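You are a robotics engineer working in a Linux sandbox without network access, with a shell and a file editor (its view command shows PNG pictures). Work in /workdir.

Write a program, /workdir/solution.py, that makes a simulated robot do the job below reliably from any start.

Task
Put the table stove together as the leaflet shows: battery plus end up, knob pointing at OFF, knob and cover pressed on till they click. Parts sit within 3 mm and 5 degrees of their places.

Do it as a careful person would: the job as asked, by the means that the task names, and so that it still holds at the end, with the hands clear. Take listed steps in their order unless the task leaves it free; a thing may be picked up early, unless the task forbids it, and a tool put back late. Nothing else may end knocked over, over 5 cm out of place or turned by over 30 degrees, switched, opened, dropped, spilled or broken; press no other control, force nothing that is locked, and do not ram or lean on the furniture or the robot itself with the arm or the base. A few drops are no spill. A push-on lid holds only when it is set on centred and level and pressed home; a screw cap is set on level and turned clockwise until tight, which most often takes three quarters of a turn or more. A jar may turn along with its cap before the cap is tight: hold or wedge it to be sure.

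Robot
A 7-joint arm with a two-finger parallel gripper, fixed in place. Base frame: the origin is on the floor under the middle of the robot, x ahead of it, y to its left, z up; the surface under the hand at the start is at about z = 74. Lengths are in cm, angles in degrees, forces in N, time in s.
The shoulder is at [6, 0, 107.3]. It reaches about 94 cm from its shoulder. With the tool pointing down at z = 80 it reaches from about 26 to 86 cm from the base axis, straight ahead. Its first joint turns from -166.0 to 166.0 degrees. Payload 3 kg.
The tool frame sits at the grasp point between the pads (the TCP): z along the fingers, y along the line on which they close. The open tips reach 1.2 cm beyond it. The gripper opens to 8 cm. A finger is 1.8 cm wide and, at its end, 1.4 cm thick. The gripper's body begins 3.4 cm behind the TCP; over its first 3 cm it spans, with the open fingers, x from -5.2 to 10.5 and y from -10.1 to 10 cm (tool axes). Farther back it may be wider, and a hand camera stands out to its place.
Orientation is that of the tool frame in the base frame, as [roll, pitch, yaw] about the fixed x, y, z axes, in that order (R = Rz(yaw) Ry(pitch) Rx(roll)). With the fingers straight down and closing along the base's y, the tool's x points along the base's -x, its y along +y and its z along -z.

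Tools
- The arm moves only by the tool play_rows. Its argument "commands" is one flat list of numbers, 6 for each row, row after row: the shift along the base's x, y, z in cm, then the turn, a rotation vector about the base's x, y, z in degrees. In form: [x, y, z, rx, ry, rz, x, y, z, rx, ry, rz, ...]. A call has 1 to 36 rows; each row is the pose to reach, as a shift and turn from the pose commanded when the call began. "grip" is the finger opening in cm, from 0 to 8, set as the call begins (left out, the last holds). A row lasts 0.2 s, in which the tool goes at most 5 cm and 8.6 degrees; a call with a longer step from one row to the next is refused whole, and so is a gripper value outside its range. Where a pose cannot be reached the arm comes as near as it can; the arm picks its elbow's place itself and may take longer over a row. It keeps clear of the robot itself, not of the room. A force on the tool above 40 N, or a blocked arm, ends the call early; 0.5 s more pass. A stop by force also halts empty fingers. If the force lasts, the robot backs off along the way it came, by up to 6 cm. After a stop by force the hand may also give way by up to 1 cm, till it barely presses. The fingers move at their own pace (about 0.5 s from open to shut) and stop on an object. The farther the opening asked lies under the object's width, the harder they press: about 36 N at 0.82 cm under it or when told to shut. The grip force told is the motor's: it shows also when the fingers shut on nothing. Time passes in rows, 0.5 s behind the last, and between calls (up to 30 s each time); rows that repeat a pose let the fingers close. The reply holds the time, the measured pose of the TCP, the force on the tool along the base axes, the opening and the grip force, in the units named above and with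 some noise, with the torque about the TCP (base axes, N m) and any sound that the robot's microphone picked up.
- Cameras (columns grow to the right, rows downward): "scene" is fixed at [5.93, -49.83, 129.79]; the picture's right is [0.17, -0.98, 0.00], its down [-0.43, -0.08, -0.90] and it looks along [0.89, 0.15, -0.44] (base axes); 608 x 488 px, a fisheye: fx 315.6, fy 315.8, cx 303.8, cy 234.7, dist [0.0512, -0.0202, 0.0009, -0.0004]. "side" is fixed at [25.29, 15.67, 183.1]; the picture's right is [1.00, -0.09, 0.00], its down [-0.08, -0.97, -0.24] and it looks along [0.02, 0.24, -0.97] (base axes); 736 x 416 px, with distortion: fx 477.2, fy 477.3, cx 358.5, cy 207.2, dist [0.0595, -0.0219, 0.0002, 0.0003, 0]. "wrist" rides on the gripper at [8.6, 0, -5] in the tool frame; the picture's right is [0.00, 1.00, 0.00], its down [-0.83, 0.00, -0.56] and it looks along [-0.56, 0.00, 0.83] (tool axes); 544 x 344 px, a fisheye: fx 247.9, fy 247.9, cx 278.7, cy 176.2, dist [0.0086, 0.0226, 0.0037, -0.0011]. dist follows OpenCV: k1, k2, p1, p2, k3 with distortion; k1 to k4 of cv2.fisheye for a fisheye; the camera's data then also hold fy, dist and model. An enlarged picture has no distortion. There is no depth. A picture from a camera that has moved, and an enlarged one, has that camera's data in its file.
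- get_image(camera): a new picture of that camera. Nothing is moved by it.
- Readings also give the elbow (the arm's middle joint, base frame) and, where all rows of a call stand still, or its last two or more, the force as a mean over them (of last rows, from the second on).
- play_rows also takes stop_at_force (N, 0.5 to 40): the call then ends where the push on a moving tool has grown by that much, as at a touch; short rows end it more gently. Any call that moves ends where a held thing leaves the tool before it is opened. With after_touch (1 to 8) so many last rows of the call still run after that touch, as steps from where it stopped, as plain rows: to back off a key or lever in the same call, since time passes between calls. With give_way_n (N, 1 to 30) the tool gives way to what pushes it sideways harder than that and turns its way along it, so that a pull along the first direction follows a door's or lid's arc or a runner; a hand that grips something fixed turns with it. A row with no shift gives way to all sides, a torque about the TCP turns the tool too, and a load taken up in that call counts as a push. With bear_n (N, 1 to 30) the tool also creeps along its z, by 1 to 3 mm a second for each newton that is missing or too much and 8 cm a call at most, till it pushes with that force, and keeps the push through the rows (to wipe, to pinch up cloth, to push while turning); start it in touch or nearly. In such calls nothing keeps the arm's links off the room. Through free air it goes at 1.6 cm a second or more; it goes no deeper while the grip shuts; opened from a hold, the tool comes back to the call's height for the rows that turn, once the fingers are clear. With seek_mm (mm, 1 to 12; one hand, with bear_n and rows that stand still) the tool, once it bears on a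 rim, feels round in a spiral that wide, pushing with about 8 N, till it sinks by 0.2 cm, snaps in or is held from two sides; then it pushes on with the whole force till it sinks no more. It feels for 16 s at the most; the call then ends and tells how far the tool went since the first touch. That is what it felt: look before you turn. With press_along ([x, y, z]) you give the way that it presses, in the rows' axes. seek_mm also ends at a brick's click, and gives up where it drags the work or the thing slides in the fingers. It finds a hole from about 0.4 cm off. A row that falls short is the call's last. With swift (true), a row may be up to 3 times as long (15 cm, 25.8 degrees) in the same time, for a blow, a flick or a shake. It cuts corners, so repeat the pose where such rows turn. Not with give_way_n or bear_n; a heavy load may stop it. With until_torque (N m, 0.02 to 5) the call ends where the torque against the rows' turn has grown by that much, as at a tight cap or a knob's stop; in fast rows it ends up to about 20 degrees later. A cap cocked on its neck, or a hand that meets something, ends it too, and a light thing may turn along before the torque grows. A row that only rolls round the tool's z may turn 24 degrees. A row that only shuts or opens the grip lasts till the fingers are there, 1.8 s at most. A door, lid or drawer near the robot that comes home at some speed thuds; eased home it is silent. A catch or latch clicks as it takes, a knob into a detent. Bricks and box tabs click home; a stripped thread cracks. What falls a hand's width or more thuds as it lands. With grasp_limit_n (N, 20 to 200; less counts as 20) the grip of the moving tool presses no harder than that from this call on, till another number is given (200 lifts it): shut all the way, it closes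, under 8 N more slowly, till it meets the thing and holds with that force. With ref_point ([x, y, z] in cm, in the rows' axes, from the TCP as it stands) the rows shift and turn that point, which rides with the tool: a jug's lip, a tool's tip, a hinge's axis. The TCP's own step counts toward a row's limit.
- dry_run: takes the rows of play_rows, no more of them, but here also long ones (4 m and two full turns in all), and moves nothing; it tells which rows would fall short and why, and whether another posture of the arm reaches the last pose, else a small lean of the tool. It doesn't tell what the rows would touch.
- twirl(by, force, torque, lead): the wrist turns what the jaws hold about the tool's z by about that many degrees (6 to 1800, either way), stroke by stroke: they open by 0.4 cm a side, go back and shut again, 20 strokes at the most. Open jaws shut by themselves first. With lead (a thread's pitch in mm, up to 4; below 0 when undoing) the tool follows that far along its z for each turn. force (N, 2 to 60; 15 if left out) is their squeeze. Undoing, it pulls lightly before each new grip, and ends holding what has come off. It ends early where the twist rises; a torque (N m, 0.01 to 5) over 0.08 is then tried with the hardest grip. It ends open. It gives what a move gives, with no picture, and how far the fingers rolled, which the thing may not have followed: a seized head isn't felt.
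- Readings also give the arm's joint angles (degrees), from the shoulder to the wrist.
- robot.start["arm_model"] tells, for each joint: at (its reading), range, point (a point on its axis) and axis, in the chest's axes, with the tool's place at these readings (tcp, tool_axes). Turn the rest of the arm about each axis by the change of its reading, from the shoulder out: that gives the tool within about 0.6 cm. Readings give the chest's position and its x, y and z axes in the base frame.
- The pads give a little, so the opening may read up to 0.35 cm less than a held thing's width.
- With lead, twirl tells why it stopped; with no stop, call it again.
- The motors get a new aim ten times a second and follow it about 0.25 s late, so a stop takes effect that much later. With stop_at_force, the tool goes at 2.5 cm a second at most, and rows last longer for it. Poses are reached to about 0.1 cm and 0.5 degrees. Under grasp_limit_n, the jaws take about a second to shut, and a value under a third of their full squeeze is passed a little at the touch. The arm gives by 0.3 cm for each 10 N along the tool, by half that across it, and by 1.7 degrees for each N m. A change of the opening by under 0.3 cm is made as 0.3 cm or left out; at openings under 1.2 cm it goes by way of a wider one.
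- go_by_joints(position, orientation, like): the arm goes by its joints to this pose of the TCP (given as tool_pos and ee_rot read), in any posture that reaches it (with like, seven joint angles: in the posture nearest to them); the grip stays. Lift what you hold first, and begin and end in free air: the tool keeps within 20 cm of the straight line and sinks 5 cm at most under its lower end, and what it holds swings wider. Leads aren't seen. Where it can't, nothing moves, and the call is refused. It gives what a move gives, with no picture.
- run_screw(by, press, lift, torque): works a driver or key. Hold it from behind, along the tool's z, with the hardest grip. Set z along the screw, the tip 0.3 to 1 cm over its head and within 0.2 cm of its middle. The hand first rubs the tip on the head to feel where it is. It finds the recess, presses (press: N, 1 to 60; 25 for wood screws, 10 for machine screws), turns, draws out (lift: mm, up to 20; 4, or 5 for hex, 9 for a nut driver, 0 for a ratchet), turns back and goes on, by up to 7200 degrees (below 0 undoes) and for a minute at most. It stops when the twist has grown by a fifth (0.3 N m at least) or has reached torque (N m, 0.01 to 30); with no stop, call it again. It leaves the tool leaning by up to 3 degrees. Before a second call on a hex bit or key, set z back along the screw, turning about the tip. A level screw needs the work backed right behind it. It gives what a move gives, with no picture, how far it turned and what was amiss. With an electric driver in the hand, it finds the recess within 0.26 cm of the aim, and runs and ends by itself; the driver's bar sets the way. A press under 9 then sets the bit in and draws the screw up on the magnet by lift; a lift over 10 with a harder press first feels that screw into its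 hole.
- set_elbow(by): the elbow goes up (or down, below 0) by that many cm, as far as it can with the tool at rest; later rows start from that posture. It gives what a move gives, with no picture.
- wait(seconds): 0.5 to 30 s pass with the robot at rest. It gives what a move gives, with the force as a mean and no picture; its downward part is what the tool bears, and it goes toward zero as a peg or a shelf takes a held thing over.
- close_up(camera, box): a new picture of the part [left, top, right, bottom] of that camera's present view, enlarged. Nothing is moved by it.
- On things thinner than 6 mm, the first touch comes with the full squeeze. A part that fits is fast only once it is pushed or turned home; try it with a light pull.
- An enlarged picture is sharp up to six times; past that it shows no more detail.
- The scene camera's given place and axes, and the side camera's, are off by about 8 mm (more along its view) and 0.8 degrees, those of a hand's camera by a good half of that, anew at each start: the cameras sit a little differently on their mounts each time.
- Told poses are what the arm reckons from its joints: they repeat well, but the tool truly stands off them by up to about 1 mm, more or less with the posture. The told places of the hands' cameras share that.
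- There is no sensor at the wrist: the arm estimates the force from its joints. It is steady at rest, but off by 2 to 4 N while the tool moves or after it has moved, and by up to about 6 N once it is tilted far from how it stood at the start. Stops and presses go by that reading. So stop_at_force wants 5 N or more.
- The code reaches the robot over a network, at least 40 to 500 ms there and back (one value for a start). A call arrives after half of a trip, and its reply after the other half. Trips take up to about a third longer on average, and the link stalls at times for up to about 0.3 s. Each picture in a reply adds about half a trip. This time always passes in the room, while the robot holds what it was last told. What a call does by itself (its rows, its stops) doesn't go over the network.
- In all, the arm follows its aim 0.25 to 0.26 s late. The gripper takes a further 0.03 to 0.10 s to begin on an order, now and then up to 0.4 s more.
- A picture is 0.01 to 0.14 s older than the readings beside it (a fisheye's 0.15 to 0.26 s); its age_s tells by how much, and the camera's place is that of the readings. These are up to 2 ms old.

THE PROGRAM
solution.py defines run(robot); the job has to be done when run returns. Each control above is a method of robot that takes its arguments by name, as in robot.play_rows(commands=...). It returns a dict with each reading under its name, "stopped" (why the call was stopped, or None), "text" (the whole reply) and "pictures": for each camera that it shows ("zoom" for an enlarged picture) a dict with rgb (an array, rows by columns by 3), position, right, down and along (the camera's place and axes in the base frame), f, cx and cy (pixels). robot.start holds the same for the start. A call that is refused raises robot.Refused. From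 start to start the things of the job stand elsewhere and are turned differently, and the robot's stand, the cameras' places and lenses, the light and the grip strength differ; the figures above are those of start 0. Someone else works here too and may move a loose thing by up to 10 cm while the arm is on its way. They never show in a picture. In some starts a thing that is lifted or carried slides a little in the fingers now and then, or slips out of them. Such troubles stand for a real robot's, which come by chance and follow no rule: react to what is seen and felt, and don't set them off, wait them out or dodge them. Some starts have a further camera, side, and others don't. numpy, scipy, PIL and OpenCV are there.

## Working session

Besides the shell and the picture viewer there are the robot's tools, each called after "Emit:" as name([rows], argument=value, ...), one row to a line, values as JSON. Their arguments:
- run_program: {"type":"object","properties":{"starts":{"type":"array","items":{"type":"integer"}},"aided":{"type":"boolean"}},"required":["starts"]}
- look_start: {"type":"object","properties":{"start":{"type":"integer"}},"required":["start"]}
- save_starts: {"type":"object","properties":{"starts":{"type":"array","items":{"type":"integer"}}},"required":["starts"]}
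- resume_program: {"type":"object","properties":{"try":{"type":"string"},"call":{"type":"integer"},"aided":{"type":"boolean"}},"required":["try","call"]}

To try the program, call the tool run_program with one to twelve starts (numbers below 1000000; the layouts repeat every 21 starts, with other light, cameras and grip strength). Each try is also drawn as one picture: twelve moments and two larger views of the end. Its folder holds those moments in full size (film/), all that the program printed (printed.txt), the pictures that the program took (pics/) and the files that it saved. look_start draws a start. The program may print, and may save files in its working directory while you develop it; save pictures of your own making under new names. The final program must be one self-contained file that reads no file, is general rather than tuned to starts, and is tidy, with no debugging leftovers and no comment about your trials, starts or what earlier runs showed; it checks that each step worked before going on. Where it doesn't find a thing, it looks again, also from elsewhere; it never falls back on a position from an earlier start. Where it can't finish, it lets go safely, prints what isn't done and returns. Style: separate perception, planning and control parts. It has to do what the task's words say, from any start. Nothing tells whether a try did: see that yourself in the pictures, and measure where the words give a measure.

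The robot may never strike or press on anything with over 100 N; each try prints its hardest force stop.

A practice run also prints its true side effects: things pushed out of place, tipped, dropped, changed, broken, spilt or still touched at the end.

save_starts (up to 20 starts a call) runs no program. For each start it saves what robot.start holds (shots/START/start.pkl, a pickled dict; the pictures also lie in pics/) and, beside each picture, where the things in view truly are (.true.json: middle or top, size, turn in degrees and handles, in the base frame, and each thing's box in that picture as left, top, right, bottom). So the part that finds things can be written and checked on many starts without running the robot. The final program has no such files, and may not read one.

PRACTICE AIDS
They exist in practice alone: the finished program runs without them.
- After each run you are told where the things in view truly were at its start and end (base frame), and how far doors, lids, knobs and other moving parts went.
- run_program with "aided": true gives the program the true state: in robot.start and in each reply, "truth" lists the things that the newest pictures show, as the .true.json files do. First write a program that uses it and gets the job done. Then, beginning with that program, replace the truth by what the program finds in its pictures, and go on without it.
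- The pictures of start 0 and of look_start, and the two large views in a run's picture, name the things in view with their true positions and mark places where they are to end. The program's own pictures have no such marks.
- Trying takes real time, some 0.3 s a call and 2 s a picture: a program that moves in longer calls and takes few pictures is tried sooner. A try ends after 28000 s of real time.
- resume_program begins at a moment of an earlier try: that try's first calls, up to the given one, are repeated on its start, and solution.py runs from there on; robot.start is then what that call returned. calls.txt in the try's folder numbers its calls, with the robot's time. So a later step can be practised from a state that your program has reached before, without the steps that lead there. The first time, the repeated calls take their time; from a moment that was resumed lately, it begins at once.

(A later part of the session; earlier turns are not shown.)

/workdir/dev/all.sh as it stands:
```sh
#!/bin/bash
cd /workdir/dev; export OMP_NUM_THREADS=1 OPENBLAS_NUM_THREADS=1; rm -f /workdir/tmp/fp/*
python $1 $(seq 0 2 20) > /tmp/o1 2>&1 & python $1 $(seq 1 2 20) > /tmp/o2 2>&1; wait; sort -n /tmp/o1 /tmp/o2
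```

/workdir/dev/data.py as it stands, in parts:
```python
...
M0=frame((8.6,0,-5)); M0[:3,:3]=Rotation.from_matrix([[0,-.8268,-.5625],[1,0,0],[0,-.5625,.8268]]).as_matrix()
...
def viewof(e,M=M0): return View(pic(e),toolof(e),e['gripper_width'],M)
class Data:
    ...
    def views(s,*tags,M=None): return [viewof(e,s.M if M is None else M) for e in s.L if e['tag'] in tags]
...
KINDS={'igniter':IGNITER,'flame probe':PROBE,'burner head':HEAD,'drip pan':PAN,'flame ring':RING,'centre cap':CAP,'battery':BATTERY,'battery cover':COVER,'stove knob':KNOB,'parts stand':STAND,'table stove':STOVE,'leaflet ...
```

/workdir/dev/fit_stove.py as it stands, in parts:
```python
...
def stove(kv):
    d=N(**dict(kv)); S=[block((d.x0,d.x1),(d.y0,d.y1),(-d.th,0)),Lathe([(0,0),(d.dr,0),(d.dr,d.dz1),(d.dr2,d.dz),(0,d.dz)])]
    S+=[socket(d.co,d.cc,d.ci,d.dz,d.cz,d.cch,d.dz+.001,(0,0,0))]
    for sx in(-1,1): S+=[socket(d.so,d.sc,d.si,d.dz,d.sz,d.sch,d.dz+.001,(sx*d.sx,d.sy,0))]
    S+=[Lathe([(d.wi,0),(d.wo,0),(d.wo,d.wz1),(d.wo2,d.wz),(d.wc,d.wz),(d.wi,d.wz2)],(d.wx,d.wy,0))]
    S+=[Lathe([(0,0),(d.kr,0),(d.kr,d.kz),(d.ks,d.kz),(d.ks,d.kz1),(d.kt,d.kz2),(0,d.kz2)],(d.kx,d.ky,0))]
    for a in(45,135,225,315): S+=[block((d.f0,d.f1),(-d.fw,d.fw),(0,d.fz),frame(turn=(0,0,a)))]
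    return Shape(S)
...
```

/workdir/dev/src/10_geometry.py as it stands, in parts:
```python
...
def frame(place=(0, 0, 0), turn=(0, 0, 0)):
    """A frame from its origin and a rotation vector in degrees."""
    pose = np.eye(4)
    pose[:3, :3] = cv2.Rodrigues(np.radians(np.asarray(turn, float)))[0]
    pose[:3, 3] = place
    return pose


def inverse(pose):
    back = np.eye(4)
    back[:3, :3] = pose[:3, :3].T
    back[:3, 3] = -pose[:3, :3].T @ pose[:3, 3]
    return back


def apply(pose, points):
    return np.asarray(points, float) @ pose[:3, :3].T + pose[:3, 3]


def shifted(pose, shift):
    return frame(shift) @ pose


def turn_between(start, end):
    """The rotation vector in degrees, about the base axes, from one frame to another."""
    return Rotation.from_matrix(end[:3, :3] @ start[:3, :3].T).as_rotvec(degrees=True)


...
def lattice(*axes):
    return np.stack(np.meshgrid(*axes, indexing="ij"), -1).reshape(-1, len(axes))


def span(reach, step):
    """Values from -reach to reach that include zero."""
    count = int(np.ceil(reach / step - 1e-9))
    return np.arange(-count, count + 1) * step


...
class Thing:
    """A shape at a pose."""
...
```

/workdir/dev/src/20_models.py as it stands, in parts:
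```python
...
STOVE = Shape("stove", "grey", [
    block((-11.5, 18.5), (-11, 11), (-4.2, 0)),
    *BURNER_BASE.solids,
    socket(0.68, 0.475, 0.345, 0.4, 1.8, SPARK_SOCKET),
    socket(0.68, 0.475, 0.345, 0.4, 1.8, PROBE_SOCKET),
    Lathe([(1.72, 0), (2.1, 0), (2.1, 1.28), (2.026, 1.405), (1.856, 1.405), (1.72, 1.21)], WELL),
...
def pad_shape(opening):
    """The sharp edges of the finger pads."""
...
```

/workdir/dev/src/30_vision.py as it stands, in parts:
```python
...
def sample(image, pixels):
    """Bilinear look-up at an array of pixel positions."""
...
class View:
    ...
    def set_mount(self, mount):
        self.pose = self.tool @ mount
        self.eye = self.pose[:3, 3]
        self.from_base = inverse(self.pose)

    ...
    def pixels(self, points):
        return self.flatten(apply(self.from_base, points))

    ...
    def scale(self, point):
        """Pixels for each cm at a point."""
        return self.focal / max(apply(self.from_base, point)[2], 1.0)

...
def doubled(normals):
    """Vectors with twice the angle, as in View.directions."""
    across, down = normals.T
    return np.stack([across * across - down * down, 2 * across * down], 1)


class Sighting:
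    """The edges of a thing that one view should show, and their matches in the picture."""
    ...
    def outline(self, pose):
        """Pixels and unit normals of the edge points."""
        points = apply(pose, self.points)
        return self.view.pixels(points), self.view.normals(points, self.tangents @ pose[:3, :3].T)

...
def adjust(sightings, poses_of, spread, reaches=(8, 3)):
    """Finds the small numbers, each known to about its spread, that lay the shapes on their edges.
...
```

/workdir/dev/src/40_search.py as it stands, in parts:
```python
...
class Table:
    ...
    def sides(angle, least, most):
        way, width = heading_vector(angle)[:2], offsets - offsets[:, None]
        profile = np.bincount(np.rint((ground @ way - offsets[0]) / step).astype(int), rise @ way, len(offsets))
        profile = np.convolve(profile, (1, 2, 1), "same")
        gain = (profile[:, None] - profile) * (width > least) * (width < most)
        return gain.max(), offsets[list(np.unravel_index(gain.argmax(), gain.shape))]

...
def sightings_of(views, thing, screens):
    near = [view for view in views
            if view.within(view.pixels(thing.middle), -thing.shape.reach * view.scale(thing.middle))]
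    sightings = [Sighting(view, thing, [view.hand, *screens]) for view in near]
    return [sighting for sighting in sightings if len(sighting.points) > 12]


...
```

```bash
cd /workdir && cat > dev/src/45_camera.py <<'E'
# ======================================================================================
# Perception, part 3: the hand camera
# ======================================================================================


def told_mount(picture, tool):
    camera = frame(picture["position"])
    axes = np.array([picture[name] for name in ("right", "down", "along")]).T
    camera[:3, :3] = Rotation.from_matrix(axes).as_matrix()
    return inverse(tool) @ camera


def mount_from_pads(view):
    """Shifts the camera on the hand so that the finger pads show where they are."""
    pads = Thing(pad_shape(view.opening), view.tool)
    sighting, shift = Sighting(view, pads, []), np.zeros(3)
    points, wanted = apply(view.tool, sighting.points), doubled(sighting.outline(view.tool)[1])
    for reach, step in ((1.6, 0.16), (0.2, 0.04)):
        shifts = shift + lattice(*[span(reach, step)] * 3)
        directions = cv2.GaussianBlur(view.directions, (0, 0), 0.45 * step * view.scale(points[0]))
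        likeness = (sample(directions, view.pixels(points + shifts[:, None])) * wanted).sum((1, 2))
        shift = shifts[likeness.argmax()]
    return inverse(view.tool) @ shifted(view.pose, -shift)


def calibrate(pad_view, views, stove, reaches):
    """Fits the camera's place on the hand to the finger pads and to the stove seen from many sides."""
    mount, pose = inverse(pad_view.tool) @ pad_view.pose, stove.pose
    sightings = sightings_of(views, stove, [])
    _, stops = np.unique([sighting.view.tool[:3, 3] for sighting in sightings], axis=0, return_inverse=True)
    pads = Sighting(pad_view, Thing(pad_shape(pad_view.opening), pad_view.tool), [])

    def solution(numbers):
        return mount @ frame(numbers[:3], numbers[3:6]), pose @ frame(numbers[6:9], Z * numbers[9])

    def poses_of(numbers):
        new_mount, new_pose = solution(numbers)
        play = [frame(error[:3], error[3:]) for error in numbers[10:].reshape(-1, 6)]
        poses = [sighting.view.pose @ inverse(sighting.view.tool @ play[stop] @ new_mount) @ new_pose
                 for sighting, stop in zip(sightings, stops)]
        return poses + [pad_view.pose @ inverse(new_mount)]

    spread = [0.5] * 3 + [0.8] * 3 + [0.5, 0.5, 0.1, 1] + [0.04] * 6 * (stops.max() + 1)
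    mount, stove.pose = solution(adjust(sightings + [pads], poses_of, spread, reaches))
    for view in [pad_view, *views]:
        view.set_mount(mount)
    return mount


E
cat > dev/t_cal.py <<'E'
from data import *
O=[]
for i in range(21):
    t=time.time(); D=Data(i); P=D.pose('table stove'); F=D.views('fingers',M=M0)[0]; M1=mount_from_pads(F); F.set_mount(M1)
    V=D.views('wide','near','far',M=M1); st=Thing(STOVE,shifted(P,(.3,-.2,0)))
    calibrate(F,V,st,(12,6)); M2=calibrate(F,V,st,(4,2)); P2=st.pose
    V+=D.views('cal',M=M2); calibrate(F,V,st,(6,4)); M3=calibrate(F,V,st,(3,2)); np.save(f'/workdir/tmp/mount{i}.npy',M3)
    d=M2@inverse(M3); O.append([*(M1@inverse(M3))[:3,3],*d[:3,3],*(apply(d,Z*8)-Z*8),*turn_between(M3,M2),*(P2-P)[:3,3],*(st.pose-P)[:3,3]])
O=np.array(O); print(O.mean(0),O.std(0),abs(O).max(0),sep='\n'); print(time.time()-t)
E
cd dev; python t_cal.py
```

```text
[ 0.017 -0.002 -0.005 -0.017  0.007  0.007 -0.025  0.005  0.007  0.015 -0.053  0.038  0.068  0.045  0.005  0.004  0.02   0.006]
[0.018 0.014 0.012 0.052 0.025 0.025 0.051 0.027 0.025 0.035 0.054 0.067 0.056 0.059 0.064 0.052 0.044 0.039]
[0.061 0.024 0.03  0.243 0.12  0.116 0.243 0.124 0.116 0.08  0.148 0.16  0.178 0.123 0.186 0.092 0.12  0.09 ]
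2.0774996280670166
```

```bash
cd /workdir && python - <<'E'
p='dev/src/45_camera.py'; s=open(p).read()
s=s.replace('return mount @ frame(numbers[:3], numbers[3:6]),','return frame(numbers[:3], numbers[3:6]) @ mount,').replace('spread = [0.5] * 3 + [0.8] * 3','spread = [0.03] * 3 + [0.8] * 3')
open(p,'w').write(s)
E
cd dev; python t_cal.py; ./all.sh t_hunt.py | grep '!!'
```

```text
[ 0.017 -0.001 -0.005 -0.002  0.001 -0.    -0.011 -0.001 -0.     0.013 -0.067  0.045  0.061  0.038  0.016  0.004  0.02   0.005]
[0.017 0.014 0.012 0.011 0.002 0.003 0.017 0.005 0.003 0.036 0.06  0.051 0.051 0.058 0.048 0.052 0.044 0.039]
[0.061 0.025 0.03  0.028 0.005 0.006 0.053 0.012 0.006 0.076 0.179 0.148 0.166 0.123 0.108 0.092 0.12  0.089]
2.1162173748016357
 5 sto 76/16 sta 63/22 (8s) lea 69/51 (6s) pan 87/10 (3s) rin 86/12 bat 76/12 cap 77/24 cov 78/43 kno 75/43 (9s) hea 81/32 (3s) !!pro 0/13 ign 40/30 (2s)  37s
14 sto 77/18 sta 65/20 (8s) lea 69/53 (6s) pan 91/46 (3s) rin 86/20 bat 72/4 cap 81/60 cov 86/51 kno 76/50 (10s) hea 75/30 (3s) pro 66/11 !!ign 0/14 (3s)  38s
19 sto 76/18 sta 66/21 (6s) lea 68/48 (4s) pan 86/50 (3s) rin 84/5 !!bat 0/21 cap 77/21 cov 85/50 kno 73/43 (10s) !!hea 61/27 (2s) pro 59/12 ign 56/25 (3s)  34s
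```

```bash
cd /workdir/dev && cat > t.py <<'E'
from data import *
for i,n in ((5,'flame probe'),(14,'igniter'),(19,'battery'),(19,'burner head'),(19,'flame ring')):
    D=Data(i); print([t['centre'] for t in D.T if t['name']==n])
    for e in D.L:
        if e['tag'] not in('wide','near','far',n): continue
        v=viewof(e,D.M); t=Thing(KINDS[n],D.pose(n)); r=fit([v],t,[],reaches=(int(v.scale(t.middle)*.7)+2,4,2))
        if r: print('  ',e['n'],e['tag'],round(r,2),(t.pose-D.pose(n))[:3,3].round(2))
E
python t.py; grep -n play_rows ../runs/012_start40/calls.txt | head -12 | cut -c1-100
```

```text
[[85.1, 29.9, 76.4]]
   6 wide 0.53 [0.04 0.15 0.  ]
   10 wide 0.56 [0.42 0.27 0.  ]
   12 far 0.32 [0.18 0.2  0.  ]
   15 wide 0.27 [0.21 0.14 0.  ]
   17 far 0.45 [0.38 0.2  0.  ]
   18 flame probe 0.55 [0.32 0.18 0.  ]
   23 wide -0.04 [ 0.   -0.11 -0.  ]
[[68.7, 13.6, 77.2]]
   6 wide 0.37 [0.2 0.  0. ]
   10 wide 0.29 [ 0.14 -0.1   0.  ]
   12 far 0.61 [ 0.12 -0.07  0.  ]
   13 igniter 0.69 [ 0.1  -0.07 -0.  ]
   17 wide 0.33 [ 0.15 -0.06  0.  ]
   19 far 0.61 [ 0.15 -0.05  0.  ]
   24 wide 0.4 [ 0.15 -0.1   0.  ]
[[25.3, 86.6, 77.1]]
   20 wide 0.54 [-0.03  0.25  0.  ]
   25 wide 0.49 [-0.07  0.3   0.  ]
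   27 far 0.35 [-0.02  0.17  0.  ]
   29 wide 0.84 [-0.    0.22 -0.  ]
   31 far 0.82 [ 0.47  0.08 -0.  ]
   35 battery 0.84 [ 0.47 -0.   -0.  ]
[[8.9, 75.7, 76.3]]
   25 wide 0.67 [-0.    0.12 -0.  ]
   29 wide 0.72 [-0.03  0.14 -0.  ]
   31 far 0.79 [ 0.33  0.13 -0.  ]
   32 burner head 0.83 [0.34 0.11 0.  ]
   37 wide 0.7 [ 0.06  0.17 -0.  ]
   39 far 0.78 [0.07 0.14 0.  ]
[[10.7, 61.1, 74.7]]
   20 wide 0.1 [-0.09  0.08  0.  ]
   25 wide 0.85 [-0.05  0.1  -0.  ]
   26 near 0.43 [-0.05  0.09  0.  ]
   29 wide 0.83 [-0.08  0.08 -0.  ]
   30 near 0.29 [0.14 0.11 0.  ]
   31 far 0.88 [ 0.16  0.08 -0.  ]
   33 flame ring 0.88 [0.16 0.05 0.01]
   37 wide 0.83 [-0.02  0.12 -0.  ]
   38 near 0.88 [-0.    0.11  0.  ]
   39 far 0.89 [ 0.01  0.09 -0.  ]
1:1 2.5 s play_rows
5:5 7.3 s play_rows
9:9 10.8 s play_rows
19:19 17.4 s play_rows
24:24 21.4 s play_rows
28:28 25.2 s play_rows
36:36 30.8 s play_rows
40:40 36.0 s play_rows
42:42 40.8 s play_rows
44:44 46.5 s play_rows
45:45 48.3 s play_rows
47:47 51.1 s play_rows
```

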